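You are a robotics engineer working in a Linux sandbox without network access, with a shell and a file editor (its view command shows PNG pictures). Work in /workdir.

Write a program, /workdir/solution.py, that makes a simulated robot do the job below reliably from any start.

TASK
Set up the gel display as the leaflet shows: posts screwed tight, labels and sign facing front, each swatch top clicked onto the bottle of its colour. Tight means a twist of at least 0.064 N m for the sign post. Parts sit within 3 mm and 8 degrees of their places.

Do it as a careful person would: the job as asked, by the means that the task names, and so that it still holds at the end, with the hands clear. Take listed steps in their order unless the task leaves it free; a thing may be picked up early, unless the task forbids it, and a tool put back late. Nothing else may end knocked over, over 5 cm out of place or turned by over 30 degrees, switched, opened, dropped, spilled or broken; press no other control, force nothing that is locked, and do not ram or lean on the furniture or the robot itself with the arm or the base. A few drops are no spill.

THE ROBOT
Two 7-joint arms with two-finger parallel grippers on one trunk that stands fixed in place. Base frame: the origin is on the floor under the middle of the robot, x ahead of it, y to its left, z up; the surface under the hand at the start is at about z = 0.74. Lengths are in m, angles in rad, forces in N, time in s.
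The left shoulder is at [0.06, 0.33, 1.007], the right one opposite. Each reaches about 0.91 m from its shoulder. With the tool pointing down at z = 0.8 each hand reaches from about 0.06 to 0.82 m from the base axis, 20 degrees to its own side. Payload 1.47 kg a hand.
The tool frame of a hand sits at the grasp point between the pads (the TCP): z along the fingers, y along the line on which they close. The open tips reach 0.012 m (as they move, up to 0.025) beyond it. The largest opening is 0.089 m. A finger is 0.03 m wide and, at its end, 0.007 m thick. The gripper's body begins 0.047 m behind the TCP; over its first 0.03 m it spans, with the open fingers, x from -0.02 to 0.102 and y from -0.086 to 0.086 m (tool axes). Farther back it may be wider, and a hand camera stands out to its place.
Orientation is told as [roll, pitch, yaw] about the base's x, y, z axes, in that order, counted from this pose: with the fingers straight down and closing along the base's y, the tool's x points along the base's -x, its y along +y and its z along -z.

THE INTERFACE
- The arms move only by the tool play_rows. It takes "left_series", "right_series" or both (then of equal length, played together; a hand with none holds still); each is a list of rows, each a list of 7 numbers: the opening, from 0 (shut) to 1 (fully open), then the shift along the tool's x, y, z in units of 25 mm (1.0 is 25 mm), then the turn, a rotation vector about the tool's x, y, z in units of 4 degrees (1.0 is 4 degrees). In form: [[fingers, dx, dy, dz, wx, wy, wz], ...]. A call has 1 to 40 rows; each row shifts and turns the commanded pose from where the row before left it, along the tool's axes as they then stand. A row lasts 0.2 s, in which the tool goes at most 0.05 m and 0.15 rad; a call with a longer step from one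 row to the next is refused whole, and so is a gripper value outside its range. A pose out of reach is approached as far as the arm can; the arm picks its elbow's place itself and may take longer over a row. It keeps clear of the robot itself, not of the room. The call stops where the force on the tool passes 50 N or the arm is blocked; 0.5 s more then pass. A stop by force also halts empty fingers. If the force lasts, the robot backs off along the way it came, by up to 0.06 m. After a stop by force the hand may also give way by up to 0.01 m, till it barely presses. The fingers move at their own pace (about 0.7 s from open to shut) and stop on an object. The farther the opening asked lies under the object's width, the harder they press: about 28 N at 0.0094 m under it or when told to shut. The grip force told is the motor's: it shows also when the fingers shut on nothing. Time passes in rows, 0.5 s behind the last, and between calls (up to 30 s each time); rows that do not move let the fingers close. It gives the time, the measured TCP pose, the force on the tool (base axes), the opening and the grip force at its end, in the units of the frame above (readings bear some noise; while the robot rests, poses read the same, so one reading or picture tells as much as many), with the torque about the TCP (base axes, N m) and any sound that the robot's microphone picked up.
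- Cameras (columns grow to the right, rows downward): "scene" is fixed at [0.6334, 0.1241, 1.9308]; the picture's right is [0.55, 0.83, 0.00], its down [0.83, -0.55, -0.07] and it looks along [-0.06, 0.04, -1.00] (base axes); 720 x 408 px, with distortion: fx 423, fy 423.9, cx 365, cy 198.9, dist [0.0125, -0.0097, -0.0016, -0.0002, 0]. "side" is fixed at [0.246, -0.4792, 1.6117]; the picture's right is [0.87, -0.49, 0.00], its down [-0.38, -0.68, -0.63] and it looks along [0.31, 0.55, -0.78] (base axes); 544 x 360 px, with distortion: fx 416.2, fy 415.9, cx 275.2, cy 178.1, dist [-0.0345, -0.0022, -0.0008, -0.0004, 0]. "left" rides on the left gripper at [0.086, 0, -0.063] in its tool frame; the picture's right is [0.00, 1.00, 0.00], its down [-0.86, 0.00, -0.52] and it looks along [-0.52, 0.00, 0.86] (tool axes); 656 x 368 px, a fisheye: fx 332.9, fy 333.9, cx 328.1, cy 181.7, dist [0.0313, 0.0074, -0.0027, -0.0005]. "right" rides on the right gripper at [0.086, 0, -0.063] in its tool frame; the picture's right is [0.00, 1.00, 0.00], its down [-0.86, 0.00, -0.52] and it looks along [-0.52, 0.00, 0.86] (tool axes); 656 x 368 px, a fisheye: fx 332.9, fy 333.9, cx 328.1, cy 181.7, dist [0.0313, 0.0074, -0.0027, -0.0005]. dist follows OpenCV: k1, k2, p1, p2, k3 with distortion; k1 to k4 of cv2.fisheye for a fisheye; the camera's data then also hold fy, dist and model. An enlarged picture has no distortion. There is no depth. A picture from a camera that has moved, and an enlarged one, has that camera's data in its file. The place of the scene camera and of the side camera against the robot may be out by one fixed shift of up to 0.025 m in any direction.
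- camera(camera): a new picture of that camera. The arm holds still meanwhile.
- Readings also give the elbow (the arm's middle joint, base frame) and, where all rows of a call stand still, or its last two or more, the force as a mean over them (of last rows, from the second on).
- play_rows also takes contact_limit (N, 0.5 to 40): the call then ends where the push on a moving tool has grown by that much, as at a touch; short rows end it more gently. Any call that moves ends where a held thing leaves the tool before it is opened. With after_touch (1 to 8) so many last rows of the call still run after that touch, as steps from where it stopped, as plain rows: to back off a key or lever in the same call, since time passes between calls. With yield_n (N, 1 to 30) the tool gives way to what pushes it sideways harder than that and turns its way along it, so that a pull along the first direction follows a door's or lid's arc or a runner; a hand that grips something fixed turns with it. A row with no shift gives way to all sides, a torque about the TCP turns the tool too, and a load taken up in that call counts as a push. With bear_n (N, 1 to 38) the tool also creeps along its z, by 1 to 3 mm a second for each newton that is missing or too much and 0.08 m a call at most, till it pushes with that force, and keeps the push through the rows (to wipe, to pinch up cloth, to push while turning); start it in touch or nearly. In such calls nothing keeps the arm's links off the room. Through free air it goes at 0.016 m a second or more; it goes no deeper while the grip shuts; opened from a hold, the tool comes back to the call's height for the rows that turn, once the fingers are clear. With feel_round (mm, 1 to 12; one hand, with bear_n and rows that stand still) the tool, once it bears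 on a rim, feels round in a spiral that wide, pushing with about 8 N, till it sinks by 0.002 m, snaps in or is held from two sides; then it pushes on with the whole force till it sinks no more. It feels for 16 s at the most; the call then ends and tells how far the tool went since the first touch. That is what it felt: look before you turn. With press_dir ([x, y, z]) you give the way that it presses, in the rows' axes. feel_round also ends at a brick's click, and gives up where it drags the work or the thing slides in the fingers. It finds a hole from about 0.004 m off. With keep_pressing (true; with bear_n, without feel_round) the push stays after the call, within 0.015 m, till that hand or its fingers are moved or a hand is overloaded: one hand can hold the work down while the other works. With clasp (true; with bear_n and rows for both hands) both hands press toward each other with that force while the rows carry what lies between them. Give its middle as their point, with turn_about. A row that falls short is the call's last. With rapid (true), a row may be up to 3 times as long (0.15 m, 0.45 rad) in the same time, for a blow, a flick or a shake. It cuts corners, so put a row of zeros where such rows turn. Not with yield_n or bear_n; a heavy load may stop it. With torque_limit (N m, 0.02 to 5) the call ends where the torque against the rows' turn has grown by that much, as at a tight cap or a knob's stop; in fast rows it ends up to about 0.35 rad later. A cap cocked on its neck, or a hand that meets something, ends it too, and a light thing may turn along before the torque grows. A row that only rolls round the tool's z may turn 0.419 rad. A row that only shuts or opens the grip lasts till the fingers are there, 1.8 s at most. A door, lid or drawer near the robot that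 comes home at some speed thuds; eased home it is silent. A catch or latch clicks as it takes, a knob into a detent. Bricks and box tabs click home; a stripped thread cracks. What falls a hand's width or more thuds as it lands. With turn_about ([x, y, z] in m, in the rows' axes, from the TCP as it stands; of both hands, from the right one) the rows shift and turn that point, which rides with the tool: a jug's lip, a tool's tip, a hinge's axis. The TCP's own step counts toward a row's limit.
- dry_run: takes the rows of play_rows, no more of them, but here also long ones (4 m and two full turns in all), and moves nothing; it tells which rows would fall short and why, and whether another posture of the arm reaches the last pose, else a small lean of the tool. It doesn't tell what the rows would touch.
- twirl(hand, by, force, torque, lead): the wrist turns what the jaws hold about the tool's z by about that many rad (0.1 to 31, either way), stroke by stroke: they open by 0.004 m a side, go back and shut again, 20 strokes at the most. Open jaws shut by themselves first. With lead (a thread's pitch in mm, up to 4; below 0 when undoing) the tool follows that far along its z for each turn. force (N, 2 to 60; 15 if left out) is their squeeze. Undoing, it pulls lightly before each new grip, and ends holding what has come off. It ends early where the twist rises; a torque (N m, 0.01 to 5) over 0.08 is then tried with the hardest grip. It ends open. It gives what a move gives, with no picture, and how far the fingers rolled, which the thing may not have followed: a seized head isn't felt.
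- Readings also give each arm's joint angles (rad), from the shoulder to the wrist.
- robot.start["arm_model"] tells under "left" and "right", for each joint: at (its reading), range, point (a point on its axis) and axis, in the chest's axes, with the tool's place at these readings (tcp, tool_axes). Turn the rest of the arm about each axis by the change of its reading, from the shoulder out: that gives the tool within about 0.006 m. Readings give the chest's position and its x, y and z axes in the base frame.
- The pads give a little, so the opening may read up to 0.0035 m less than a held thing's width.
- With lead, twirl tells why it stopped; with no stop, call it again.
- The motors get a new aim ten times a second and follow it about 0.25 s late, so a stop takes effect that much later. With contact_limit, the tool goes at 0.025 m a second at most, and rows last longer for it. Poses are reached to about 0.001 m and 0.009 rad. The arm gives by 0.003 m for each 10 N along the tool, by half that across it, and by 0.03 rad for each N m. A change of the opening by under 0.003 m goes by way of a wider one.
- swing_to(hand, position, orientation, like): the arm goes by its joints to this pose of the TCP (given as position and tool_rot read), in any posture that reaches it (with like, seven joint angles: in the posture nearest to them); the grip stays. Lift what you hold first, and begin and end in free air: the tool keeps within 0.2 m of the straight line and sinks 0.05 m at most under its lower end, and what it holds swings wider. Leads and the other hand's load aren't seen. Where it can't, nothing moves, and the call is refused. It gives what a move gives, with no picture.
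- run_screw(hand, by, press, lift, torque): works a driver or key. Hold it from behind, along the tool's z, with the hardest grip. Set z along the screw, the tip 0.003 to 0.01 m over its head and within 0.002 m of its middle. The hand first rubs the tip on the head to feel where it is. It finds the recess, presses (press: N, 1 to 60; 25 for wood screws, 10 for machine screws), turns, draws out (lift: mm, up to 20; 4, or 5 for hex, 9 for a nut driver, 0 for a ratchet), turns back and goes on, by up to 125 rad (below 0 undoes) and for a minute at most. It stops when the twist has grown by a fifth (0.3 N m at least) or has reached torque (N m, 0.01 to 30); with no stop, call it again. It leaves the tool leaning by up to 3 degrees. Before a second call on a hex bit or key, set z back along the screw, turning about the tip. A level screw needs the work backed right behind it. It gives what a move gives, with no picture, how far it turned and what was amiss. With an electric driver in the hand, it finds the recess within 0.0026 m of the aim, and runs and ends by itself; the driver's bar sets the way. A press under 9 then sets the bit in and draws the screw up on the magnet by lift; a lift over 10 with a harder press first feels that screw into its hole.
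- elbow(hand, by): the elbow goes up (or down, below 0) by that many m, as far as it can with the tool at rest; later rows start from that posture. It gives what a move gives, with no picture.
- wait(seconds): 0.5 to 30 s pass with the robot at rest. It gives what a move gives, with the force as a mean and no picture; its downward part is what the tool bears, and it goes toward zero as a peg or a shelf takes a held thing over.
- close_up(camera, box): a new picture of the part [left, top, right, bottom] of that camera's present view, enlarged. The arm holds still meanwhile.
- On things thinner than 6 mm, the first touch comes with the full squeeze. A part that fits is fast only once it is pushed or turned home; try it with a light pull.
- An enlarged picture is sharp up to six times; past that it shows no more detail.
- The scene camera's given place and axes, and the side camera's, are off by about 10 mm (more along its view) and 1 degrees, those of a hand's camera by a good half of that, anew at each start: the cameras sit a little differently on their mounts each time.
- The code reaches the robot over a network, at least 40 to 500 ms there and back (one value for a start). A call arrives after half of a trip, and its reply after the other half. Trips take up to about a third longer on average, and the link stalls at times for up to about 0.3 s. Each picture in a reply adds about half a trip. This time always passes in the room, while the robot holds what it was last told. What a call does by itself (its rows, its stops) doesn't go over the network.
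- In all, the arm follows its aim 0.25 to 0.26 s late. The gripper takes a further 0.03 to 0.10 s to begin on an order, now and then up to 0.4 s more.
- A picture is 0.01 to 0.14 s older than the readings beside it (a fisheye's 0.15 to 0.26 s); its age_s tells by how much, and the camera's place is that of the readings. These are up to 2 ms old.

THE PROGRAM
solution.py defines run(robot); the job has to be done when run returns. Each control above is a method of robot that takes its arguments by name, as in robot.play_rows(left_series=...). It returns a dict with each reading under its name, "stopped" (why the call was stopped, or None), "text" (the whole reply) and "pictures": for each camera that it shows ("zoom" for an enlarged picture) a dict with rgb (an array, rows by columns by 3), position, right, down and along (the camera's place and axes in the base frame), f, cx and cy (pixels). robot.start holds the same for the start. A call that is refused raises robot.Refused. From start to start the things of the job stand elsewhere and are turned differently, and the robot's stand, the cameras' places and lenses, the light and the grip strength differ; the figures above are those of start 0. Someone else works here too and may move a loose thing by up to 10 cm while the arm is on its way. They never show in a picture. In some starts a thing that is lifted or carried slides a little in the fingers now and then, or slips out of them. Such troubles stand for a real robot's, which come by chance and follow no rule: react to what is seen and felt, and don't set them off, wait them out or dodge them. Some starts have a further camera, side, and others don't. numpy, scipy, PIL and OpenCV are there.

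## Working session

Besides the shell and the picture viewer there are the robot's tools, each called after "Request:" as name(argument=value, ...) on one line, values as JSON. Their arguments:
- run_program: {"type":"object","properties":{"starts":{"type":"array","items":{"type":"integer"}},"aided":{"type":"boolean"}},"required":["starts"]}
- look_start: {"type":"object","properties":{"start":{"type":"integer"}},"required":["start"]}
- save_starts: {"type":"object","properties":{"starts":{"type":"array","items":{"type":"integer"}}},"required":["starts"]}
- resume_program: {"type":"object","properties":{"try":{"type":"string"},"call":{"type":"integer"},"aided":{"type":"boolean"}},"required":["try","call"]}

Start 0 reads:
t: 0.0
left_position: [0.458, 0.3359, 1.0077]
left_tool_rot: [0.0, 0.0, 0.0]
left_contact_force: [-0.1, -0.5, -0.6]
left_ft_torque: [0.02, -0.03, 0.02]
left_width: 0.0889
left_grasp_force: 0.1
left_joint angles: [1.145, -0.525, -0.967, 2.176, -0.442, 1.309, -2.773]
left_elbow: [0.052, 0.458, 1.2743]
right_position: [0.3868, -0.0624, 1.0827]
right_tool_rot: [0.0, 0.0, 0.0]
right_contact_force: [0.2, 0.4, -0.2]
right_ft_torque: [0.0, 0.02, -0.01]
right_width: 0.0889
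right_grasp_force: 0.1
right_joint angles: [0.62, -0.19, 0.059, 1.913, 0.012, 1.419, -2.464]
right_elbow: [0.0555, -0.3281, 1.3041]
chest position: [-0.0, 0.0, 1.0068]
chest axes: [[1.0, -0.0004, 0.0], [0.0004, 1.0, 0.0], [0.0, 0.0, 1.0]]
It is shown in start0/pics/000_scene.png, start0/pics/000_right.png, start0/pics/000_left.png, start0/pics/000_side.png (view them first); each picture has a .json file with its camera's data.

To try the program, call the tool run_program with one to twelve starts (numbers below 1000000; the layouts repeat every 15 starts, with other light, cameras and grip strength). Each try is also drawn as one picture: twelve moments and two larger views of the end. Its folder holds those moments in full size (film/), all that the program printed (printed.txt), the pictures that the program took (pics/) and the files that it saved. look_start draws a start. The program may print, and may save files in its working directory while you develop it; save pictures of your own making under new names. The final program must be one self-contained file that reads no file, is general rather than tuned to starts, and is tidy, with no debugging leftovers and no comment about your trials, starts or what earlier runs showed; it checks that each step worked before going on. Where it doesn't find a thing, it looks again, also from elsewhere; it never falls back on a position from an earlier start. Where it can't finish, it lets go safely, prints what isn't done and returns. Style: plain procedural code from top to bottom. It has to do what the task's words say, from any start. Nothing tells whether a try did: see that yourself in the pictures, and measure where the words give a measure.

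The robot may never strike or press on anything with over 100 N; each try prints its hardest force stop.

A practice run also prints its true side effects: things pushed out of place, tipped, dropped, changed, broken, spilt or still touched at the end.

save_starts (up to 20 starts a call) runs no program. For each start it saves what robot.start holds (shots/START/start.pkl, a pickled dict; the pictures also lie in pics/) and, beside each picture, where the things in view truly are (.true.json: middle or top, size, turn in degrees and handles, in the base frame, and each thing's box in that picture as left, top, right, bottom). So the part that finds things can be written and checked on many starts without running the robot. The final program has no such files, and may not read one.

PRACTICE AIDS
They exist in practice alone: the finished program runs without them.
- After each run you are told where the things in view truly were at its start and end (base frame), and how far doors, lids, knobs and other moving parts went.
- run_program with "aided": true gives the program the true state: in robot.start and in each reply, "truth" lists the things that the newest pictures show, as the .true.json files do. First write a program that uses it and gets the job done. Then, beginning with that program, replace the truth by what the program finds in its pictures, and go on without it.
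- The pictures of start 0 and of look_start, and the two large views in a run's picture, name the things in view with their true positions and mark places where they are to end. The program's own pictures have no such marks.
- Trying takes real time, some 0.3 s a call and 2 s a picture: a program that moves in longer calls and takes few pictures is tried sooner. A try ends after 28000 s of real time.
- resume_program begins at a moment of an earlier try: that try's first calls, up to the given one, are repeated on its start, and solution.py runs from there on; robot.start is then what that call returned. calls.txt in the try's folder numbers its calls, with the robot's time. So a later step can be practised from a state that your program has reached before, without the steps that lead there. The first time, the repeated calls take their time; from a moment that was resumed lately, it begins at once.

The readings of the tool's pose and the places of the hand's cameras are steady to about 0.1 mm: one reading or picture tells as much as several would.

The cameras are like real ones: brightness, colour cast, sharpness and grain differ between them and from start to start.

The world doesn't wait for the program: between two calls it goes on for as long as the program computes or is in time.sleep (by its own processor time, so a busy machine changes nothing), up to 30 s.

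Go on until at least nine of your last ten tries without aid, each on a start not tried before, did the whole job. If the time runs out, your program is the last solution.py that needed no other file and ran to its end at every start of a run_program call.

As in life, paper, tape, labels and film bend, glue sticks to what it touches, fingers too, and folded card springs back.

```bash
cd /workdir; ls -laR . | head -60; cat start0/pics/*.json; nproc; free -g; python3 -V; pip list 2>/dev/null
```

```text
.:
total 16
drwxr-xr-x  4 agent agent 4096 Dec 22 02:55 .
drwxr-xr-x 22 root  root  4096 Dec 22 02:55 ..
drwxr-xr-x  2 agent agent 4096 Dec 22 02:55 pics
drwxr-xr-x  3 agent agent 4096 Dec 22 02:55 start0

./pics:
total 8
drwxr-xr-x 2 agent agent 4096 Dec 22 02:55 .
drwxr-xr-x 4 agent agent 4096 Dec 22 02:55 ..

./start0:
total 12
drwxr-xr-x 3 agent agent 4096 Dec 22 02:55 .
drwxr-xr-x 4 agent agent 4096 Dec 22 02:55 ..
drwxr-xr-x 2 agent agent 4096 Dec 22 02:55 pics

./start0/pics:
total 1236
drwxr-xr-x 2 agent agent   4096 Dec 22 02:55 .
drwxr-xr-x 3 agent agent   4096 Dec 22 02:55 ..
-rw-r--r-- 1 agent agent    272 Jan  1  1970 000_left.json
-rw-r--r-- 1 agent agent 289076 Jan  1  1970 000_left.png
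-rw-r--r-- 1 agent agent    272 Jan  1  1970 000_right.json
-rw-r--r-- 1 agent agent 290041 Jan  1  1970 000_right.png
-rw-r--r-- 1 agent agent    277 Jan  1  1970 000_scene.json
-rw-r--r-- 1 agent agent 382456 Jan  1  1970 000_scene.png
-rw-r--r-- 1 agent agent    277 Jan  1  1970 000_side.json
-rw-r--r-- 1 agent agent 270665 Jan  1  1970 000_side.png
{"position": [0.3722, 0.3363, 1.0705], "right": [-0.0008, 1.0, 0.002], "down": [0.8567, -0.0003, 0.5158], "along": [0.5158, 0.0021, -0.8567], "f": 332.9, "cx": 328.1, "cy": 181.7, "fy": 333.9, "dist": [0.0313, 0.0074, -0.0027, -0.0005], "model": "fisheye", "age_s": 0.191}{"position": [0.3013, -0.0625, 1.1461], "right": [-0.0004, 1.0, 0.0017], "down": [0.8565, -0.0005, 0.516], "along": [0.516, 0.0017, -0.8565], "f": 332.9, "cx": 328.1, "cy": 181.7, "fy": 333.9, "dist": [0.0313, 0.0074, -0.0027, -0.0005], "model": "fisheye", "age_s": 0.181}{"position": [0.6334, 0.1241, 1.9308], "right": [0.5538, 0.8326, 0.0], "down": [0.8304, -0.5523, -0.0736], "along": [-0.0613, 0.0408, -0.9973], "f": 423.0, "cx": 365.0, "cy": 198.9, "fy": 423.9, "dist": [0.0125, -0.0097, -0.0016, -0.0002, 0], "model": "radial", "age_s": 0.097}{"position": [0.246, -0.4792, 1.6117], "right": [0.8733, -0.4872, 0.0], "down": [-0.3794, -0.68, -0.6274], "along": [0.3057, 0.5478, -0.7787], "f": 416.2, "cx": 275.2, "cy": 178.1, "fy": 415.9, "dist": [-0.0345, -0.0022, -0.0008, -0.0004, 0], "model": "radial", "age_s": 0.085}2
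               total        used        free      shared  buff/cache   available
Mem:               3           0           3           0           0           3
Swap:              0           0           0
Python 3.13.15
```

View /workdir/start0/pics/000_scene.png

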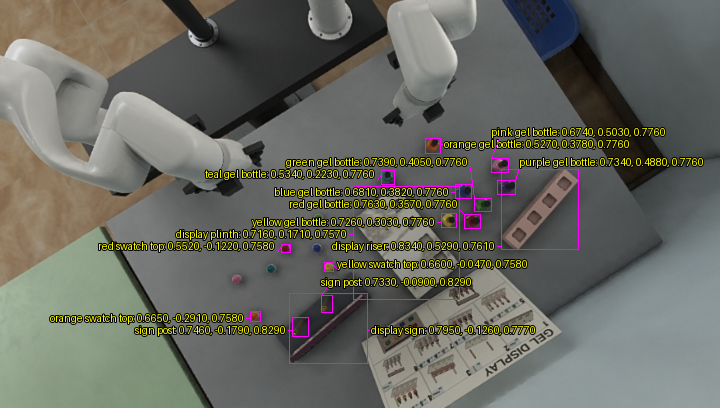

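View /workdir/start0/pics/000_side.png

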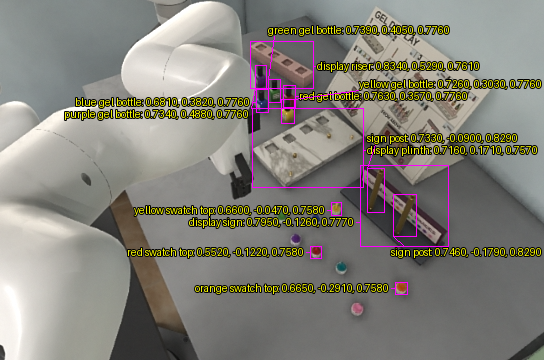

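View /workdir/start0/pics/000_left.png

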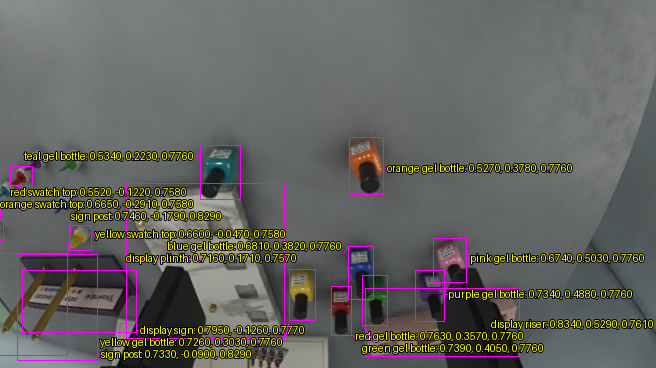

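View /workdir/start0/pics/000_right.png

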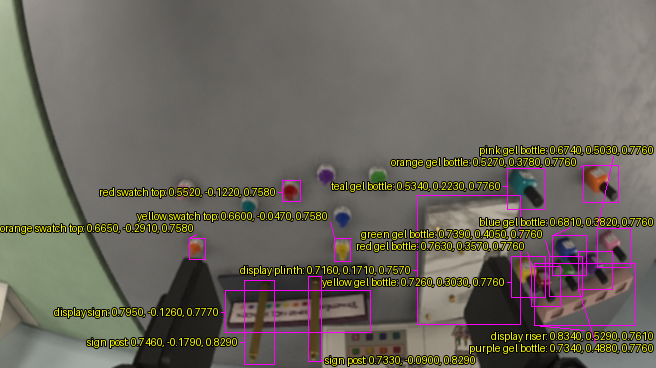

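Request:
save_starts(starts=[0,1,2,3,4,5,6,7,8,9,10,11,12,13,14])

```text
shots/0: start.pkl, pics/000_scene.true.json, pics/000_right.true.json, pics/000_left.true.json, pics/000_side.true.json
shots/1: start.pkl, pics/000_scene.true.json, pics/000_right.true.json, pics/000_left.true.json, pics/000_side.true.json
shots/2: start.pkl, pics/000_scene.true.json, pics/000_right.true.json, pics/000_left.true.json, pics/000_side.true.json
shots/3: start.pkl, pics/000_scene.true.json, pics/000_right.true.json, pics/000_left.true.json, pics/000_side.true.json
shots/4: start.pkl, pics/000_scene.true.json, pics/000_right.true.json, pics/000_left.true.json, pics/000_side.true.json
shots/5: start.pkl, pics/000_scene.true.json, pics/000_right.true.json, pics/000_left.true.json, pics/000_side.true.json
shots/6: start.pkl, pics/000_scene.true.json, pics/000_right.true.json, pics/000_left.true.json, pics/000_side.true.json
shots/7: start.pkl, pics/000_scene.true.json, pics/000_right.true.json, pics/000_left.true.json, pics/000_side.true.json
shots/8: start.pkl, pics/000_scene.true.json, pics/000_right.true.json, pics/000_left.true.json, pics/000_side.true.json
shots/9: start.pkl, pics/000_scene.true.json, pics/000_right.true.json, pics/000_left.true.json, pics/000_side.true.json
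shots/10: start.pkl, pics/000_scene.true.json, pics/000_right.true.json, pics/000_left.true.json, pics/000_side.true.json
shots/11: start.pkl, pics/000_scene.true.json, pics/000_right.true.json, pics/000_left.true.json, pics/000_side.true.json
shots/12: start.pkl, pics/000_scene.true.json, pics/000_right.true.json, pics/000_left.true.json, pics/000_side.true.json
shots/13: start.pkl, pics/000_scene.true.json, pics/000_right.true.json, pics/000_left.true.json, pics/000_side.true.json
shots/14: start.pkl, pics/000_scene.true.json, pics/000_right.true.json, pics/000_left.true.json, pics/000_side.true.json
```

Request:
look_start(start=1)

```text
t: 0.0
left_position: [0.4209, 0.276, 1.0134]
left_tool_rot: [0.0, 0.0, 0.0]
left_contact_force: [-0.2, 0.2, 0.7]
left_ft_torque: [-0.01, -0.01, -0.01]
left_width: 0.0887
left_grasp_force: 0.1
left_joint angles: [0.536, -0.405, -0.33, 2.281, -0.136, 1.248, -2.869]
left_elbow: [0.0073, 0.3797, 1.2969]
right_position: [0.442, -0.137, 1.0594]
right_tool_rot: [0.0, 0.0, 0.0]
right_contact_force: [0.5, 0.5, -0.4]
right_ft_torque: [0.0, 0.0, 0.0]
right_width: 0.0887
right_grasp_force: 0.1
right_joint angles: [0.979, -0.197, -0.461, 1.962, -0.089, 1.356, -2.597]
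right_elbow: [0.0721, -0.3543, 1.3013]
chest position: [-0.0001, -0.0001, 1.007]
chest axes: [[1.0, 0.0, 0.0], [0.0, 1.0, 0.0], [0.0, 0.0, 1.0]]
pictures: runs/002_start1/pics/000_scene.png, runs/002_start1/pics/000_right.png, runs/002_start1/pics/000_left.png, runs/002_start1/pics/000_side.png
```

```bash
cd /workdir; ls shots/0 shots/0/pics; cat shots/0/pics/000_scene.true.json; echo; python3 -c "
import pickle
d=pickle.load(open('shots/0/start.pkl','rb'))
for k,v in d.items():
    if k=='pictures':
        for c,p in v.items(): print(c,{a:(b.shape if a=='rgb' else b) for a,b in p.items()})
    else: print(k,':',v)
"; python3 -c "import numpy,scipy,cv2,PIL;print(numpy.__version__,scipy.__version__,cv2.__version__,PIL.__version__)"
```

```text
shots/0:
pics
start.pkl

shots/0/pics:
000_left.json
000_left.png
000_left.true.json
000_right.json
000_right.png
000_right.true.json
000_scene.json
000_scene.png
000_scene.true.json
000_side.json
000_side.png
000_side.true.json
{"time_s": 0.0, "things": [{"name": "display plinth", "centre": [0.716, 0.171, 0.757], "size": [0.28, 0.152, 0.034], "yaw": -173.0, "tilt": 0, "foot_top_z": [0.74, 0.774], "box": [353, 186, 459, 299]}, {"name": "display sign", "centre": [0.795, -0.126, 0.777], "size": [0.256, 0.014, 0.055], "yaw": -82.0, "tilt": 0, "foot_top_z": [0.75, 0.805], "box": [289, 293, 367, 363]}, {"name": "display riser", "centre": [0.834, 0.529, 0.761], "size": [0.25, 0.048, 0.042], "yaw": 106.0, "tilt": 0, "foot_top_z": [0.74, 0.782], "box": [501, 169, 578, 249]}, {"name": "red gel bottle", "centre": [0.763, 0.357, 0.776], "size": [0.03, 0.03, 0.072], "yaw": -90.0, "tilt": 0, "foot_top_z": [0.74, 0.812], "box": [464, 214, 480, 228]}, {"name": "orange gel bottle", "centre": [0.527, 0.378, 0.776], "size": [0.03, 0.03, 0.072], "yaw":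 -68.0, "tilt": 0, "foot_top_z": [0.74, 0.812], "box": [425, 138, 440, 153]}, {"name": "yellow gel bottle", "centre": [0.726, 0.303, 0.776], "size": [0.03, 0.03, 0.072], "yaw": -77.0, "tilt": 0, "foot_top_z": [0.74, 0.812], "box": [441, 213, 456, 227]}, {"name": "green gel bottle", "centre": [0.739, 0.405, 0.776], "size": [0.03, 0.03, 0.072], "yaw": -8.0, "tilt": 0, "foot_top_z": [0.74, 0.812], "box": [474, 198, 491, 211]}, {"name": "teal gel bottle", "centre": [0.534, 0.223, 0.776], "size": [0.03, 0.03, 0.072], "yaw": -94.0, "tilt": 0, "foot_top_z": [0.74, 0.812], "box": [381, 170, 394, 184]}, {"name": "blue gel bottle", "centre": [0.681, 0.382, 0.776], "size": [0.03, 0.03, 0.072], "yaw": -80.0, "tilt": 0, "foot_top_z": [0.74, 0.812], "box": [455, 184, 471, 198]}, {"name": "purple gel bottle", "centre": [0.734, 0.488, 0.776], "size": [0.03, 0.03, 0.072], "yaw": -92.0, "tilt": 0, "foot_top_z": [0.74, 0.812], "box": [497, 180, 515, 194]}, {"name": "pink gel bottle", "centre": [0.674, 0.503, 0.776], "size": [0.03, 0.03, 0.072], "yaw": -58.0, "tilt": 0, "foot_top_z": [0.74, 0.812], "box": [491, 158, 508, 172]}, {"name": "sign post", "centre": [0.733, -0.09, 0.829], "size": [0.014, 0.014, 0.159], "yaw": -82.0, "tilt": 0, "foot_top_z": [0.75, 0.909], "box": [321, 295, 332, 312]}, {"name": "sign post", "centre": [0.746, -0.179, 0.829], "size": [0.014, 0.014, 0.159], "yaw": -82.0, "tilt": 0, "foot_top_z": [0.75, 0.909], "box": [292, 317, 308, 336]}, {"name": "red swatch top", "centre": [0.552, -0.122, 0.758], "size": [0.024, 0.024, 0.036], "yaw": -108.0, "tilt": 0, "foot_top_z": [0.74, 0.776], "box": [281, 244, 290, 252]}, {"name": "orange swatch top", "centre": [0.665, -0.291, 0.758], "size": [0.024, 0.024, 0.036], "yaw": -58.0, "tilt": 0, "foot_top_z": [0.74, 0.776], "box": [250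, 311, 260, 321]}, {"name": "yellow swatch top", "centre": [0.66, -0.047, 0.758], "size": [0.024, 0.024, 0.036], "yaw": 55.0, "tilt": 0, "foot_top_z": [0.74, 0.776], "box": [324, 262, 333, 271]}]}
stopped : None
text : t: 0.0
left_position: [0.458, 0.3359, 1.0077]
left_tool_rot: [0.0, 0.0, 0.0]
left_contact_force: [-0.1, -0.5, -0.6]
left_ft_torque: [0.02, -0.03, 0.02]
left_width: 0.0889
left_grasp_force: 0.1
left_joint angles: [1.145, -0.525, -0.967, 2.176, -0.442, 1.309, -2.773]
left_elbow: [0.052, 0.458, 1.2743]
right_position: [0.3868, -0.0624, 1.0827]
right_tool_rot: [0.0, 0.0, 0.0]
right_contact_force: [0.2, 0.4, -0.2]
right_ft_torque: [0.0, 0.02, -0.01]
right_width: 0.0889
right_grasp_force: 0.1
right_joint angles: [0.62, -0.19, 0.059, 1.913, 0.012, 1.419, -2.464]
right_elbow: [0.0555, -0.3281, 1.3041]
chest position: [-0.0, 0.0, 1.0068]
chest axes: [[1.0, -0.0004, 0.0], [0.0004, 1.0, 0.0], [0.0, 0.0, 1.0]]
t : 0.0
left_position : [0.458, 0.3359, 1.0077]
left_tool_rot : [0.0, 0.0, 0.0]
left_contact_force : [-0.1, -0.5, -0.6]
left_ft_torque : [0.02, -0.03, 0.02]
left_width : 0.0889
left_grasp_force : 0.1
left_joint angles : [1.145, -0.525, -0.967, 2.176, -0.442, 1.309, -2.773]
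left_elbow : [0.052, 0.458, 1.2743]
right_position : [0.3868, -0.0624, 1.0827]
right_tool_rot : [0.0, 0.0, 0.0]
right_contact_force : [0.2, 0.4, -0.2]
right_ft_torque : [0.0, 0.02, -0.01]
right_width : 0.0889
right_grasp_force : 0.1
right_joint angles : [0.62, -0.19, 0.059, 1.913, 0.012, 1.419, -2.464]
right_elbow : [0.0555, -0.3281, 1.3041]
chest position : [-0.0, 0.0, 1.0068]
chest axes : [[1.0, -0.0004, 0.0], [0.0004, 1.0, 0.0], [0.0, 0.0, 1.0]]
scene {'position': array([0.6334, 0.1241, 1.9308]), 'right': array([0.5538, 0.8326, 0.    ]), 'down': array([ 0.8304, -0.5523, -0.0736]), 'along': array([-0.0613,  0.0408, -0.9973]), 'f': 423.0, 'cx': 365.0, 'cy': 198.9, 'fy': 423.9, 'dist': array([ 0.0125, -0.0097, -0.0016, -0.0002,  0.    ]), 'model': 'radial', 'age_s': 0.097, 'rgb': (408, 720, 3)}
right {'position': array([ 0.3013, -0.0625,  1.1461]), 'right': array([-4.0e-04,  1.0e+00,  1.7e-03]), 'down': array([ 8.565e-01, -5.000e-04,  5.160e-01]), 'along': array([ 0.516 ,  0.0017, -0.8565]), 'f': 332.9, 'cx': 328.1, 'cy': 181.7, 'fy': 333.9, 'dist': array([ 0.0313,  0.0074, -0.0027, -0.0005]), 'model': 'fisheye', 'age_s': 0.181, 'rgb': (368, 656, 3)}
left {'position': array([0.3722, 0.3363, 1.0705]), 'right': array([-8.e-04,  1.e+00,  2.e-03]), 'down': array([ 8.567e-01, -3.000e-04,  5.158e-01]), 'along': array([ 0.5158,  0.0021, -0.8567]), 'f': 332.9, 'cx': 328.1, 'cy': 181.7, 'fy': 333.9, 'dist': array([ 0.0313,  0.0074, -0.0027, -0.0005]), 'model': 'fisheye', 'age_s': 0.191, 'rgb': (368, 656, 3)}
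side {'position': array([ 0.246 , -0.4792,  1.6117]), 'right': array([ 0.8733, -0.4872,  0.    ]), 'down': array([-0.3794, -0.68  , -0.6274]), 'along': array([ 0.3057,  0.5478, -0.7787]), 'f': 416.2, 'cx': 275.2, 'cy': 178.1, 'fy': 415.9, 'dist': array([-0.0345, -0.0022, -0.0008, -0.0004,  0.    ]), 'model': 'radial', 'age_s': 0.085, 'rgb': (360, 544, 3)}
arm_model : {'left': {'at': [1.14476, -0.52552, -0.96744, 2.17643, -0.44174, 1.30952, -2.77333], 'range': [[-3.05433, 3.05433], [-2.02458, 2.05949], [-3.05433, 3.05433], [-0.05236, 3.15905], [-3.05433, 3.05433], [-1.65806, 3.10669], [-3.05433, 3.05433]], 'point': [[0.06, 0.33, 0.0], [0.06, 0.33, 0.0], [-0.0008, 0.4639, 0.2535], [0.0493, 0.4583, 0.2684], [0.3868, 0.3635, 0.2476], [0.3868, 0.3635, 0.2476], [0.4577, 0.3362, 0.1505]], 'axis': [[0.0, 0.0, -1.0], [0.9106, 0.4133, 0.0], [0.2073, -0.4569, -0.865], [0.2223, 0.8831, -0.4131], [-0.9012, 0.3478, 0.2585], [0.36, 0.9329, -0.0001], [0.0002, 0.0001, 1.0]], 'slides': [False, False, False, False, False, False, False], 'tcp': [0.4576, 0.3362, 0.0007], 'tool_axes': [[-1.0, 0.0, 0.0002], [0.0, 1.0, -0.0001], [-0.0002, -0.0001, -1.0]]}, 'right': {'at': [0.61959, -0.19076, 0.05986, 1.91253, 0.01134, 1.41965, -2.46458], 'range': [[-3.05433, 3.05433], [-2.02458, 2.05949], [-3.05433, 3.05433], [-0.05236, 3.15905], [-3.05433, 3.05433], [-1.65806, 3.10669], [-3.05433, 3.05433]], 'point': [[0.06, -0.33, 0.0], [0.06, -0.33, 0.0], [0.0148, -0.3622, 0.2877], [0.0549, -0.3298, 0.2976], [0.3274, -0.1098, 0.3226], [0.3274, -0.1098, 0.3226], [0.3866, -0.0622, 0.2256]], 'axis': [[0.0, 0.0, 1.0], [-0.5807, 0.8141, 0.0], [-0.1543, -0.1101, 0.9819], [-0.6275, 0.7785, -0.0114], [0.7707, 0.6191, -0.1508], [-0.6262, 0.7796, -0.0001], [-0.0001, -0.0001, -1.0]], 'slides': [False, False, False, False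, False, False, False], 'tcp': [0.3866, -0.0622, 0.0758], 'tool_axes': [[-1.0, 0.0004, 0.0001], [0.0004, 1.0, -0.0001], [-0.0001, -0.0001, -1.0]]}}
2.3.5 1.16.1 4.12.0 12.3.0
```

```bash
cd /workdir; python3 -c "
from PIL import Image
import numpy as np
ims=[Image.open(f'shots/{i}/pics/000_scene.png') for i in range(15)]
print([i.size for i in ims])
for k in range(3):
    W=Image.new('RGB',(1440,408*3))
    for j,im in enumerate(ims[k*6:k*6+6]):
        W.paste(im,((j%2)*720,(j//2)*408))
    W.save(f'pics/scenes{k}.png')
"
```

```text
[(720, 408), (720, 408), (720, 408), (720, 408), (720, 408), (720, 408), (720, 408), (720, 408), (720, 408), (720, 408), (720, 408), (720, 408), (720, 408), (720, 408), (720, 408)]
```

View /workdir/pics/scenes0.png

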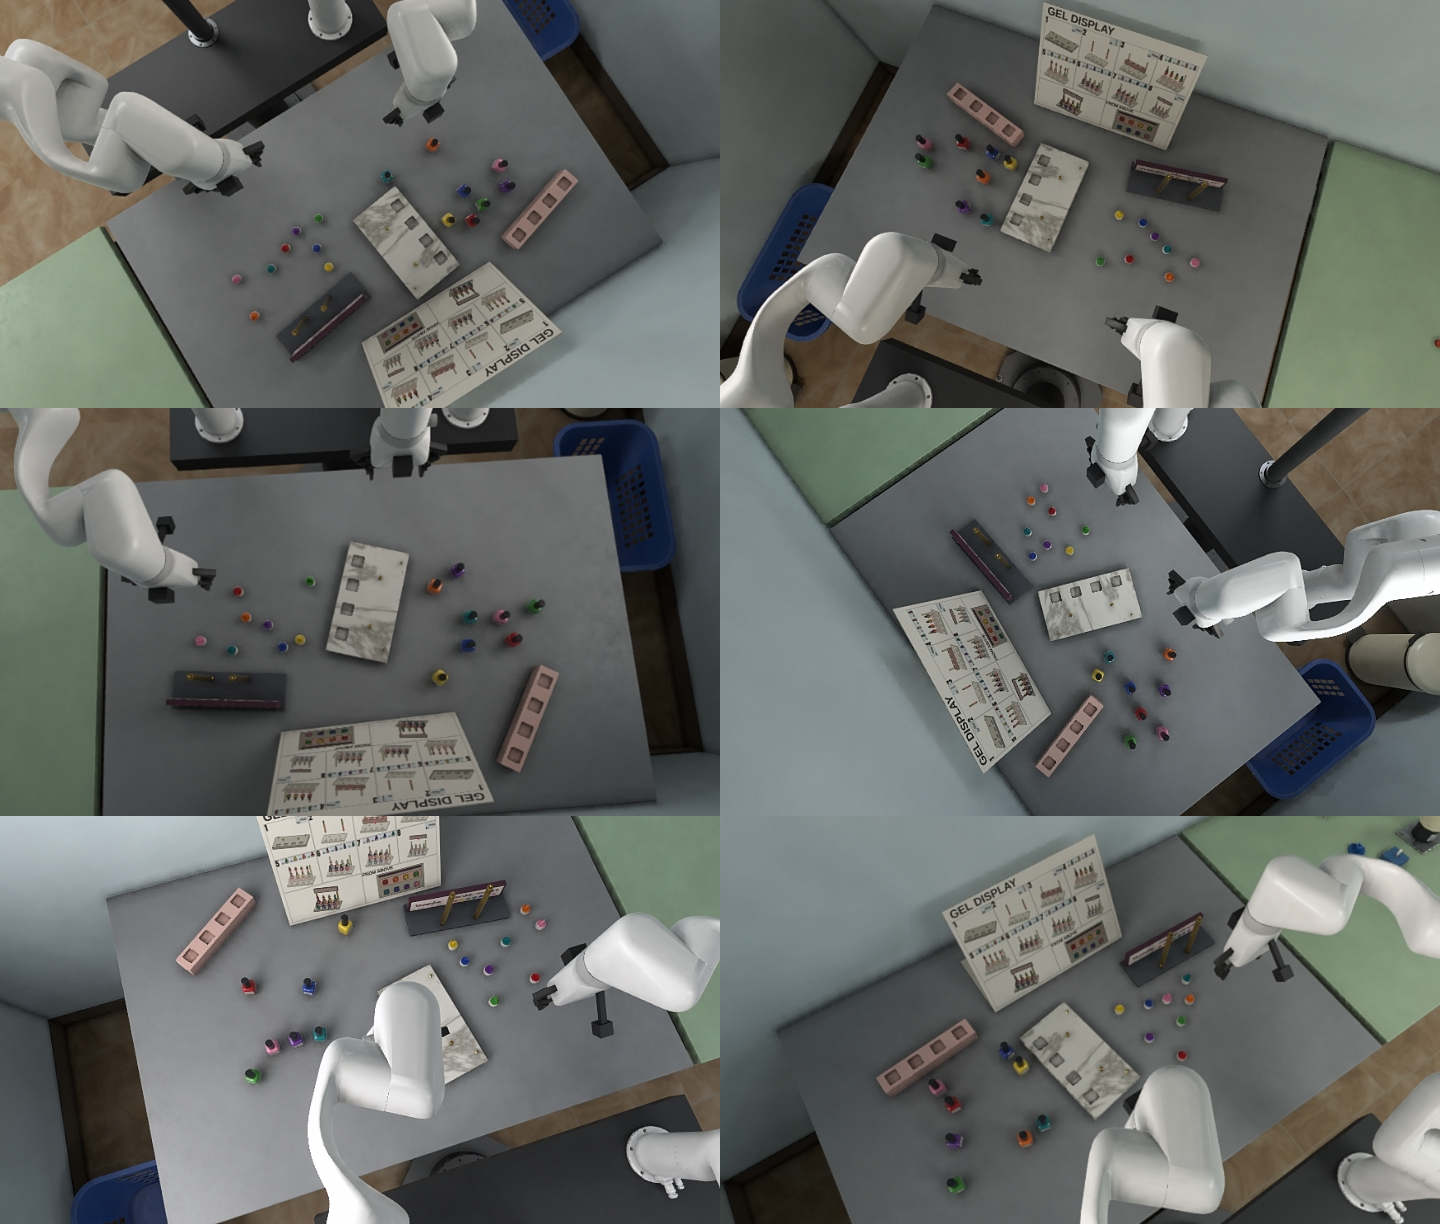

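View /workdir/pics/scenes1.png

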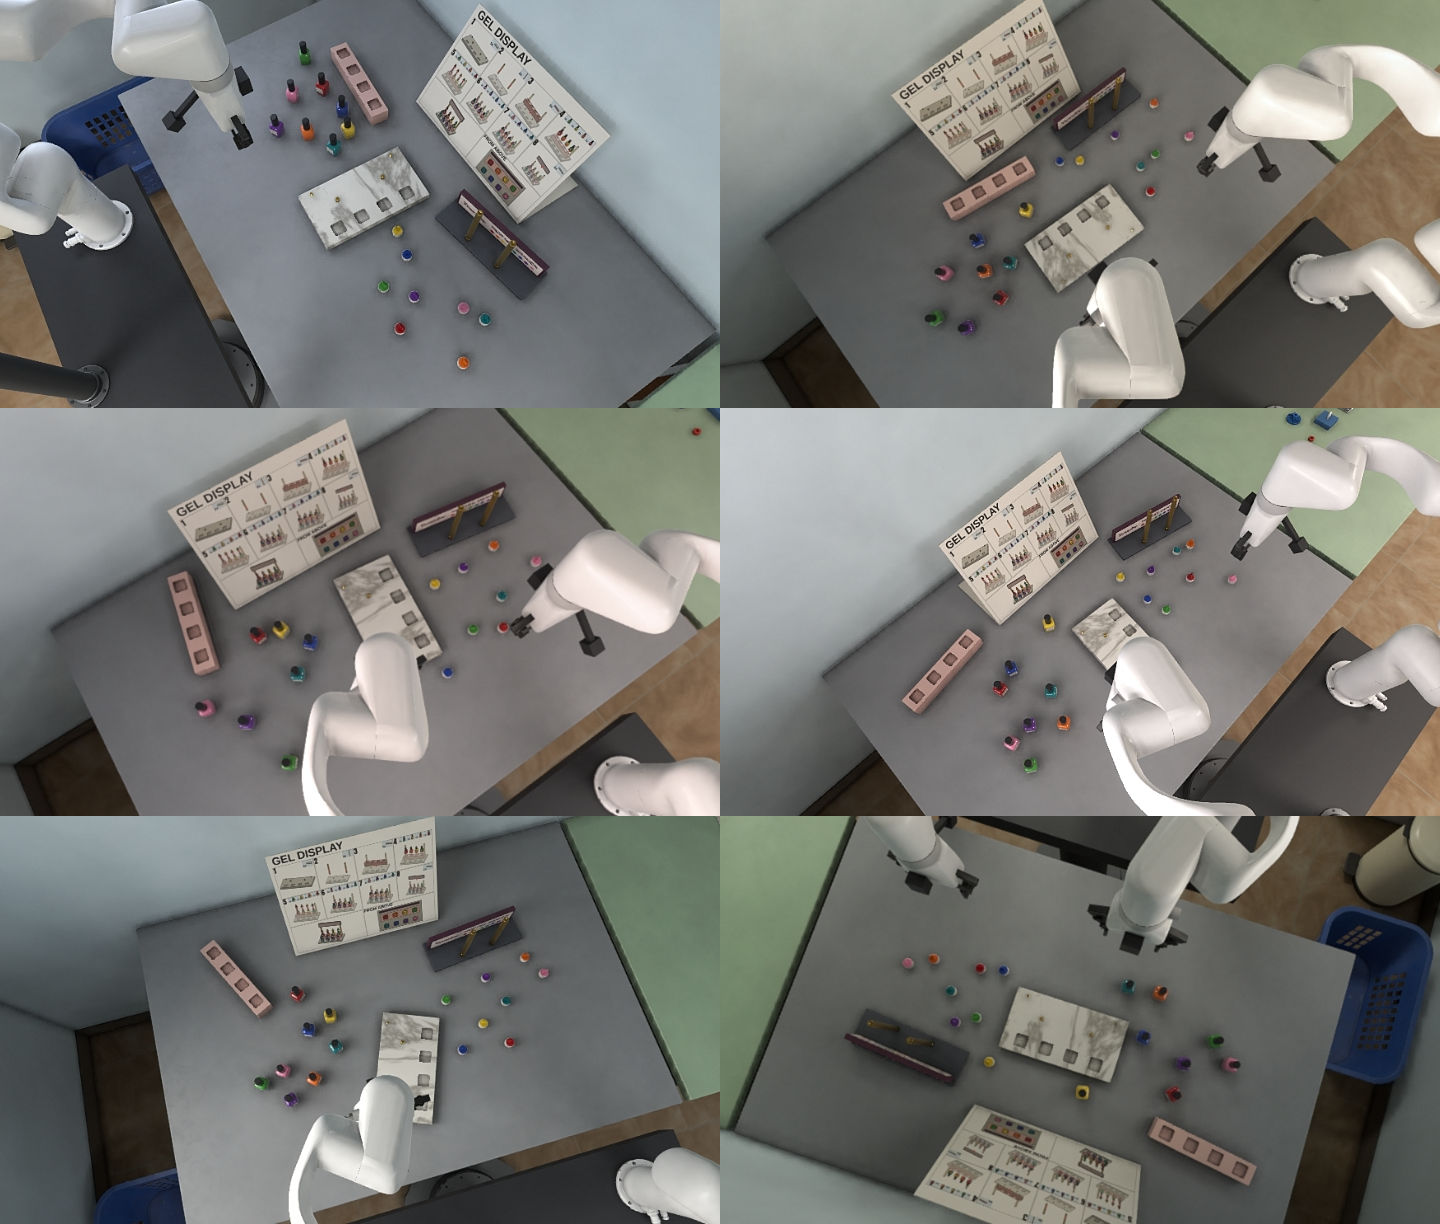

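```bash
cd /workdir; python3 -c "
import json,glob,pickle
for i in range(15):
    T={}
    for f in glob.glob(f'shots/{i}/pics/*.true.json'):
        for t in json.load(open(f))['things']:
            T[(t['name'],tuple(t['centre']))]=t
    d=pickle.load(open(f'shots/{i}/start.pkl','rb'))
    print(i,d['left_position'],d['right_position'],d['chest position'],'side' in d)
    for k,t in sorted(T.items()):
        if 'bottle' in k[0] or 'swatch' in k[0]: continue
        print('   ',k[0],t['centre'],t['size'],t['yaw'],t['foot_top_z'], {a:b for a,b in t.items() if a not in ('name','centre','size','yaw','foot_top_z','box','tilt')})
    print('   B',[(k[0].split()[0],t['centre'][:2],t['yaw']) for k,t in sorted(T.items()) if 'bottle' in k[0]])
    print('   S',[(k[0].split()[0],t['centre'][:2],t['yaw']) for k,t in sorted(T.items()) if 'swatch' in k[0]])
"
cat > solution.py <<'E'
from PIL import Image
def run(robot):
    def z(cam,box,name):
        r=robot.close_up(camera=cam,box=box)
        p=r['pictures']['zoom']
        print(name,{k:(v.shape if k=='rgb' else v) for k,v in p.items()})
        print(r['text'])
        print(r.keys())
    z('scene',[310,0,490,150],'leaf')
    z('scene',[310,0,410,75],'leaf')
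    z('scene',[390,20,490,95],'leaf')
    z('scene',[310,45,410,120],'leaf')
    z('scene',[375,70,475,150],'leaf')
    z('scene',[270,135,390,255],'plinth')
    z('scene',[400,140,520,220],'holder')
    z('scene',[370,200,490,290],'tops')
    z('scene',[185,70,310,235],'bottles')
E
```

```text
0 [0.458, 0.3359, 1.0077] [0.3868, -0.0624, 1.0827] [-0.0, 0.0, 1.0068] False
    display plinth [0.716, 0.171, 0.757] [0.28, 0.152, 0.034] -173.0 [0.74, 0.774] {}
    display riser [0.834, 0.529, 0.761] [0.25, 0.048, 0.042] 106.0 [0.74, 0.782] {}
    display sign [0.795, -0.126, 0.777] [0.256, 0.014, 0.055] -82.0 [0.75, 0.805] {}
    sign post [0.733, -0.09, 0.829] [0.014, 0.014, 0.159] -82.0 [0.75, 0.909] {}
    sign post [0.746, -0.179, 0.829] [0.014, 0.014, 0.159] -82.0 [0.75, 0.909] {}
   B [('blue', [0.681, 0.382], -80.0), ('green', [0.739, 0.405], -8.0), ('orange', [0.527, 0.378], -68.0), ('pink', [0.674, 0.503], -58.0), ('purple', [0.734, 0.488], -92.0), ('red', [0.763, 0.357], -90.0), ('teal', [0.534, 0.223], -94.0), ('yellow', [0.726, 0.303], -77.0)]
   S [('orange', [0.665, -0.291], -58.0), ('red', [0.552, -0.122], -108.0), ('yellow', [0.66, -0.047], 55.0)]
1 [0.4209, 0.276, 1.0134] [0.442, -0.137, 1.0594] [-0.0001, -0.0001, 1.007] False
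    display plinth [0.68, 0.199, 0.757] [0.28, 0.152, 0.034] 178.0 [0.74, 0.774] {}
    display riser [0.844, 0.455, 0.761] [0.25, 0.048, 0.042] -107.0 [0.74, 0.782] {}
    display sign [0.868, -0.134, 0.777] [0.256, 0.014, 0.055] -82.0 [0.75, 0.805] {}
    sign post [0.806, -0.097, 0.829] [0.014, 0.014, 0.159] -82.0 [0.75, 0.909] {}
    sign post [0.819, -0.186, 0.829] [0.014, 0.014, 0.159] -82.0 [0.75, 0.909] {}
   B [('blue', [0.742, 0.386], -12.0), ('green', [0.649, 0.559], -87.0), ('orange', [0.667, 0.383], -98.0), ('pink', [0.699, 0.582], -100.0), ('purple', [0.567, 0.399], 44.0), ('red', [0.74, 0.48], -75.0), ('teal', [0.558, 0.322], -82.0), ('yellow', [0.732, 0.328], -91.0)]
   S [('orange', [0.59, -0.201], 157.0), ('red', [0.597, -0.083], -96.0), ('yellow', [0.703, -0.016], -112.0)]
2 [0.3801, 0.094, 1.0686] [0.5596, -0.342, 0.9939] [-0.0002, 0.0001, 1.0071] False
    display plinth [0.576, 0.031, 0.757] [0.28, 0.152, 0.034] -16.0 [0.74, 0.774] {}
    display riser [0.882, 0.39, 0.761] [0.25, 0.048, 0.042] 151.0 [0.74, 0.782] {}
    display sign [0.799, -0.321, 0.777] [0.256, 0.014, 0.055] -95.0 [0.75, 0.805] {}
    sign post [0.739, -0.361, 0.829] [0.014, 0.014, 0.159] -95.0 [0.75, 0.909] {}
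    sign post [0.747, -0.271, 0.829] [0.014, 0.014, 0.159] -95.0 [0.75, 0.909] {}
   B [('blue', [0.703, 0.265], -88.0), ('green', [0.618, 0.44], -133.0), ('orange', [0.552, 0.199], -118.0), ('pink', [0.639, 0.354], -118.0), ('purple', [0.515, 0.258], -147.0), ('red', [0.697, 0.377], -65.0), ('teal', [0.634, 0.277], -78.0), ('yellow', [0.774, 0.19], 42.0)]
   S [('orange', [0.595, -0.273], -84.0), ('red', [0.528, -0.292], -168.0), ('yellow', [0.659, -0.142], -88.0)]
3 [0.4437, 0.1316, 1.0127] [0.4194, -0.1956, 1.0372] [-0.0002, -0.0001, 1.0069] False
    display plinth [0.598, -0.017, 0.757] [0.28, 0.152, 0.034] -22.0 [0.74, 0.774] {}
    display riser [0.869, 0.248, 0.761] [0.25, 0.048, 0.042] 15.0 [0.74, 0.782] {}
    display sign [0.784, -0.295, 0.777] [0.256, 0.014, 0.055] -86.0 [0.75, 0.805] {}
    sign post [0.725, -0.254, 0.829] [0.014, 0.014, 0.159] -86.0 [0.75, 0.909] {}
    sign post [0.731, -0.344, 0.829] [0.014, 0.014, 0.159] -86.0 [0.75, 0.909] {}
   B [('blue', [0.65, 0.246], -97.0), ('green', [0.742, 0.368], -112.0), ('orange', [0.5, 0.239], -69.0), ('pink', [0.654, 0.406], -120.0), ('purple', [0.576, 0.313], -102.0), ('red', [0.671, 0.324], -94.0), ('teal', [0.646, 0.14], -101.0), ('yellow', [0.704, 0.162], -63.0)]
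   S [('orange', [0.551, -0.377], -27.0), ('red', [0.52, -0.313], -117.0), ('yellow', [0.549, -0.185], -58.0)]
4 [0.4101, 0.2142, 1.0979] [0.4377, -0.1496, 1.0019] [0.0001, -0.0001, 1.0067] False
    display plinth [0.502, 0.064, 0.757] [0.28, 0.152, 0.034] -169.0 [0.74, 0.774] {}
    display riser [0.903, 0.511, 0.761] [0.25, 0.048, 0.042] 127.0 [0.74, 0.782] {}
    display sign [0.806, -0.108, 0.777] [0.256, 0.014, 0.055] -96.0 [0.75, 0.805] {}
    sign post [0.746, -0.147, 0.829] [0.014, 0.014, 0.159] -96.0 [0.75, 0.909] {}
    sign post [0.755, -0.057, 0.829] [0.014, 0.014, 0.159] -96.0 [0.75, 0.909] {}
   B [('blue', [0.684, 0.324], -120.0), ('green', [0.511, 0.511], -122.0), ('orange', [0.479, 0.309], -142.0), ('pink', [0.565, 0.45], -89.0), ('purple', [0.566, 0.392], -81.0), ('red', [0.731, 0.468], -102.0), ('teal', [0.561, 0.332], 168.0), ('yellow', [0.818, 0.19], -50.0)]
   S [('orange', [0.727, -0.281], -75.0), ('red', [0.542, -0.231], -157.0), ('yellow', [0.69, -0.063], -91.0)]
5 [0.3752, 0.1117, 1.0846] [0.5815, -0.2962, 1.0018] [0.0001, 0.0, 1.0068] False
    display plinth [0.658, 0.062, 0.757] [0.28, 0.152, 0.034] -170.0 [0.74, 0.774] {}
    display riser [0.857, 0.375, 0.761] [0.25, 0.048, 0.042] -84.0 [0.74, 0.782] {}
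    display sign [0.818, -0.32, 0.777] [0.256, 0.014, 0.055] -90.0 [0.75, 0.805] {}
    sign post [0.762, -0.364, 0.829] [0.014, 0.014, 0.159] -90.0 [0.75, 0.909] {}
    sign post [0.763, -0.274, 0.829] [0.014, 0.014, 0.159] -90.0 [0.75, 0.909] {}
   B [('blue', [0.765, 0.207], -75.0), ('green', [0.55, 0.45], -95.0), ('orange', [0.555, 0.273], -106.0), ('pink', [0.773, 0.391], -83.0), ('purple', [0.638, 0.412], -38.0), ('red', [0.716, 0.377], -88.0), ('teal', [0.563, 0.219], -101.0), ('yellow', [0.713, 0.195], -80.0)]
   S [('orange', [0.64, -0.278], -129.0), ('red', [0.524, -0.162], -91.0), ('yellow', [0.716, -0.103], -120.0)]
6 [0.4144, 0.2061, 1.0469] [0.4391, -0.6801, 1.0024] [-0.0001, -0.0, 1.007] False
    display plinth [0.616, 0.059, 0.757] [0.28, 0.152, 0.034] -3.0 [0.74, 0.774] {}
    display riser [0.782, 0.348, 0.761] [0.25, 0.048, 0.042] -96.0 [0.74, 0.782] {}
    display sign [0.827, -0.197, 0.777] [0.256, 0.014, 0.055] -80.0 [0.75, 0.805] {}
    sign post [0.764, -0.162, 0.829] [0.014, 0.014, 0.159] -80.0 [0.75, 0.909] {}
    sign post [0.779, -0.25, 0.829] [0.014, 0.014, 0.159] -80.0 [0.75, 0.909] {}
   B [('blue', [0.702, 0.299], -122.0), ('green', [0.705, 0.505], 69.0), ('orange', [0.591, 0.289], 167.0), ('pink', [0.616, 0.413], 46.0), ('purple', [0.53, 0.341], -61.0), ('red', [0.694, 0.389], -64.0), ('teal', [0.625, 0.214], -72.0), ('yellow', [0.681, 0.238], -94.0)]
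   S [('orange', [0.588, -0.38], -91.0), ('red', [0.515, -0.249], -85.0), ('yellow', [0.636, -0.058], -176.0)]
7 [0.3748, 0.1127, 1.0689] [0.4406, -0.2597, 1.0008] [-0.0, -0.0, 1.0072] False
    display plinth [0.533, 0.041, 0.757] [0.28, 0.152, 0.034] 85.0 [0.74, 0.774] {}
    display riser [0.799, 0.145, 0.761] [0.25, 0.048, 0.042] 80.0 [0.74, 0.782] {}
    display sign [0.814, -0.228, 0.777] [0.256, 0.014, 0.055] -92.0 [0.75, 0.805] {}
    sign post [0.757, -0.271, 0.829] [0.014, 0.014, 0.159] -92.0 [0.75, 0.909] {}
    sign post [0.759, -0.181, 0.829] [0.014, 0.014, 0.159] -92.0 [0.75, 0.909] {}
   B [('blue', [0.709, 0.258], -108.0), ('green', [0.624, 0.453], -99.0), ('orange', [0.635, 0.291], -118.0), ('pink', [0.698, 0.371], -168.0), ('purple', [0.555, 0.408], 73.0), ('red', [0.555, 0.303], -74.0), ('teal', [0.608, 0.23], -52.0), ('yellow', [0.688, 0.111], -54.0)]
   S [('orange', [0.693, -0.369], -68.0), ('red', [0.508, -0.176], -125.0), ('yellow', [0.703, -0.091], -91.0)]
8 [0.492, 0.022, 1.0296] [0.4478, -0.2991, 1.0203] [0.0001, -0.0001, 1.0072] False
    display plinth [0.664, -0.119, 0.757] [0.28, 0.152, 0.034] -7.0 [0.74, 0.774] {}
    display riser [0.908, 0.276, 0.761] [0.25, 0.048, 0.042] -12.0 [0.74, 0.782] {}
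    display sign [0.794, -0.427, 0.777] [0.256, 0.014, 0.055] -100.0 [0.75, 0.805] {}
    sign post [0.732, -0.462, 0.829] [0.014, 0.014, 0.159] -100.0 [0.75, 0.909] {}
    sign post [0.747, -0.374, 0.829] [0.014, 0.014, 0.159] -100.0 [0.75, 0.909] {}
   B [('blue', [0.709, 0.069], -135.0), ('green', [0.505, 0.249], -39.0), ('orange', [0.514, 0.155], -97.0), ('pink', [0.711, 0.346], 82.0), ('purple', [0.633, 0.284], -124.0), ('red', [0.792, 0.163], -81.0), ('teal', [0.662, 0.132], -125.0), ('yellow', [0.774, 0.11], -72.0)]
   S [('orange', [0.667, -0.45], -93.0), ('red', [0.487, -0.336], -97.0), ('yellow', [0.667, -0.266], -99.0)]
9 [0.4177, 0.1991, 1.0473] [0.4777, -0.2931, 1.0253] [0.0001, -0.0, 1.007] False
    display plinth [0.556, 0.031, 0.757] [0.28, 0.152, 0.034] -5.0 [0.74, 0.774] {}
    display riser [0.859, 0.427, 0.761] [0.25, 0.048, 0.042] -81.0 [0.74, 0.782] {}
    display sign [0.801, -0.329, 0.777] [0.256, 0.014, 0.055] -102.0 [0.75, 0.805] {}
    sign post [0.737, -0.361, 0.829] [0.014, 0.014, 0.159] -102.0 [0.75, 0.909] {}
    sign post [0.756, -0.273, 0.829] [0.014, 0.014, 0.159] -102.0 [0.75, 0.909] {}
   B [('blue', [0.734, 0.294], -109.0), ('green', [0.512, 0.421], -122.0), ('orange', [0.528, 0.292], -142.0), ('pink', [0.585, 0.42], -72.0), ('purple', [0.586, 0.358], -125.0), ('red', [0.712, 0.351], -77.0), ('teal', [0.612, 0.26], -47.0), ('yellow', [0.759, 0.132], -116.0)]
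   S [('orange', [0.647, -0.368], 22.0), ('red', [0.571, -0.277], -66.0), ('yellow', [0.723, -0.129], -102.0)]
10 [0.3885, 0.2516, 1.0693] [0.3855, -0.5632, 1.0894] [-0.0, -0.0, 1.0069] False
    display plinth [0.499, 0.145, 0.757] [0.28, 0.152, 0.034] -22.0 [0.74, 0.774] {}
    display riser [0.858, 0.525, 0.761] [0.25, 0.048, 0.042] 27.0 [0.74, 0.782] {}
    display sign [0.819, -0.136, 0.777] [0.256, 0.014, 0.055] -84.0 [0.75, 0.805] {}
    sign post [0.759, -0.097, 0.829] [0.014, 0.014, 0.159] -84.0 [0.75, 0.909] {}
    sign post [0.768, -0.187, 0.829] [0.014, 0.014, 0.159] -84.0 [0.75, 0.909] {}
   B [('blue', [0.664, 0.368], -113.0), ('green', [0.559, 0.52], -123.0), ('orange', [0.534, 0.386], -39.0), ('pink', [0.576, 0.459], -124.0), ('purple', [0.498, 0.456], -74.0), ('red', [0.768, 0.374], -46.0), ('teal', [0.6, 0.31], -70.0), ('yellow', [0.685, 0.304], 80.0)]
   S [('orange', [0.704, -0.263], -96.0), ('red', [0.487, -0.139], -108.0), ('yellow', [0.556, -0.089], -103.0)]
11 [0.4413, 0.2283, 1.0685] [0.4361, -0.1546, 0.9988] [-0.0001, 0.0, 1.007] False
    display plinth [0.633, 0.15, 0.757] [0.28, 0.152, 0.034] 90.0 [0.74, 0.774] {}
    display riser [0.792, 0.54, 0.761] [0.25, 0.048, 0.042] 82.0 [0.74, 0.782] {}
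    display sign [0.805, -0.195, 0.777] [0.256, 0.014, 0.055] -95.0 [0.75, 0.805] {}
    sign post [0.746, -0.235, 0.829] [0.014, 0.014, 0.159] -95.0 [0.75, 0.909] {}
    sign post [0.753, -0.146, 0.829] [0.014, 0.014, 0.159] -95.0 [0.75, 0.909] {}
   B [('blue', [0.582, 0.333], -98.0), ('green', [0.538, 0.499], -64.0), ('orange', [0.468, 0.341], -93.0), ('pink', [0.58, 0.55], -93.0), ('purple', [0.612, 0.442], 95.0), ('red', [0.687, 0.441], 47.0), ('teal', [0.477, 0.262], -82.0), ('yellow', [0.75, 0.235], -77.0)]
   S [('orange', [0.557, -0.211], -69.0), ('red', [0.544, -0.095], 128.0), ('yellow', [0.752, 0.0], -99.0)]
12 [0.4286, 0.1749, 1.0717] [0.4202, -0.1937, 1.0592] [-0.0002, 0.0, 1.0067] False
    display plinth [0.517, 0.016, 0.757] [0.28, 0.152, 0.034] -6.0 [0.74, 0.774] {}
    display riser [0.769, 0.326, 0.761] [0.25, 0.048, 0.042] -83.0 [0.74, 0.782] {}
    display sign [0.797, -0.217, 0.777] [0.256, 0.014, 0.055] -91.0 [0.75, 0.805] {}
    sign post [0.74, -0.261, 0.829] [0.014, 0.014, 0.159] -91.0 [0.75, 0.909] {}
    sign post [0.741, -0.171, 0.829] [0.014, 0.014, 0.159] -91.0 [0.75, 0.909] {}
   B [('blue', [0.613, 0.274], -94.0), ('green', [0.608, 0.467], -57.0), ('orange', [0.498, 0.242], 146.0), ('pink', [0.619, 0.387], -79.0), ('purple', [0.676, 0.265], -80.0), ('red', [0.68, 0.373], 64.0), ('teal', [0.639, 0.202], -62.0), ('yellow', [0.817, 0.146], -50.0)]
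   S [('orange', [0.665, -0.397], -60.0), ('red', [0.492, -0.289], -84.0), ('yellow', [0.639, -0.115], -81.0)]
13 [0.44, 0.1429, 1.044] [0.4013, -0.2304, 1.0481] [-0.0, 0.0001, 1.007] False
    display plinth [0.491, 0.022, 0.757] [0.28, 0.152, 0.034] -172.0 [0.74, 0.774] {}
    display riser [0.905, 0.254, 0.761] [0.25, 0.048, 0.042] -1.0 [0.74, 0.782] {}
    display sign [0.795, -0.212, 0.777] [0.256, 0.014, 0.055] -91.0 [0.75, 0.805] {}
    sign post [0.739, -0.256, 0.829] [0.014, 0.014, 0.159] -91.0 [0.75, 0.909] {}
    sign post [0.74, -0.166, 0.829] [0.014, 0.014, 0.159] -91.0 [0.75, 0.909] {}
   B [('blue', [0.697, 0.253], -67.0), ('green', [0.548, 0.451], 26.0), ('orange', [0.528, 0.246], -92.0), ('pink', [0.581, 0.382], -74.0), ('purple', [0.589, 0.312], -95.0), ('red', [0.747, 0.378], -72.0), ('teal', [0.686, 0.186], -65.0), ('yellow', [0.705, 0.085], 97.0)]
   S [('orange', [0.753, -0.388], -74.0), ('red', [0.517, -0.264], 30.0), ('yellow', [0.623, -0.113], -163.0)]
14 [0.4888, 0.2151, 1.0003] [0.3755, -0.1116, 1.0951] [0.0, 0.0001, 1.007] False
    display plinth [0.612, 0.106, 0.757] [0.28, 0.152, 0.034] -170.0 [0.74, 0.774] {}
    display riser [0.838, 0.358, 0.761] [0.25, 0.048, 0.042] 86.0 [0.74, 0.782] {}
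    display sign [0.788, -0.196, 0.777] [0.256, 0.014, 0.055] -91.0 [0.75, 0.805] {}
    sign post [0.732, -0.24, 0.829] [0.014, 0.014, 0.159] -91.0 [0.75, 0.909] {}
    sign post [0.733, -0.15, 0.829] [0.014, 0.014, 0.159] -91.0 [0.75, 0.909] {}
   B [('blue', [0.735, 0.321], -76.0), ('green', [0.501, 0.485], -109.0), ('orange', [0.568, 0.42], -86.0), ('pink', [0.646, 0.523], -116.0), ('purple', [0.647, 0.406], -154.0), ('red', [0.752, 0.484], -116.0), ('teal', [0.573, 0.31], -85.0), ('yellow', [0.684, 0.245], -100.0)]
   S [('orange', [0.676, -0.274], -82.0), ('red', [0.512, -0.19], 35.0), ('yellow', [0.658, -0.05], -102.0)]
```

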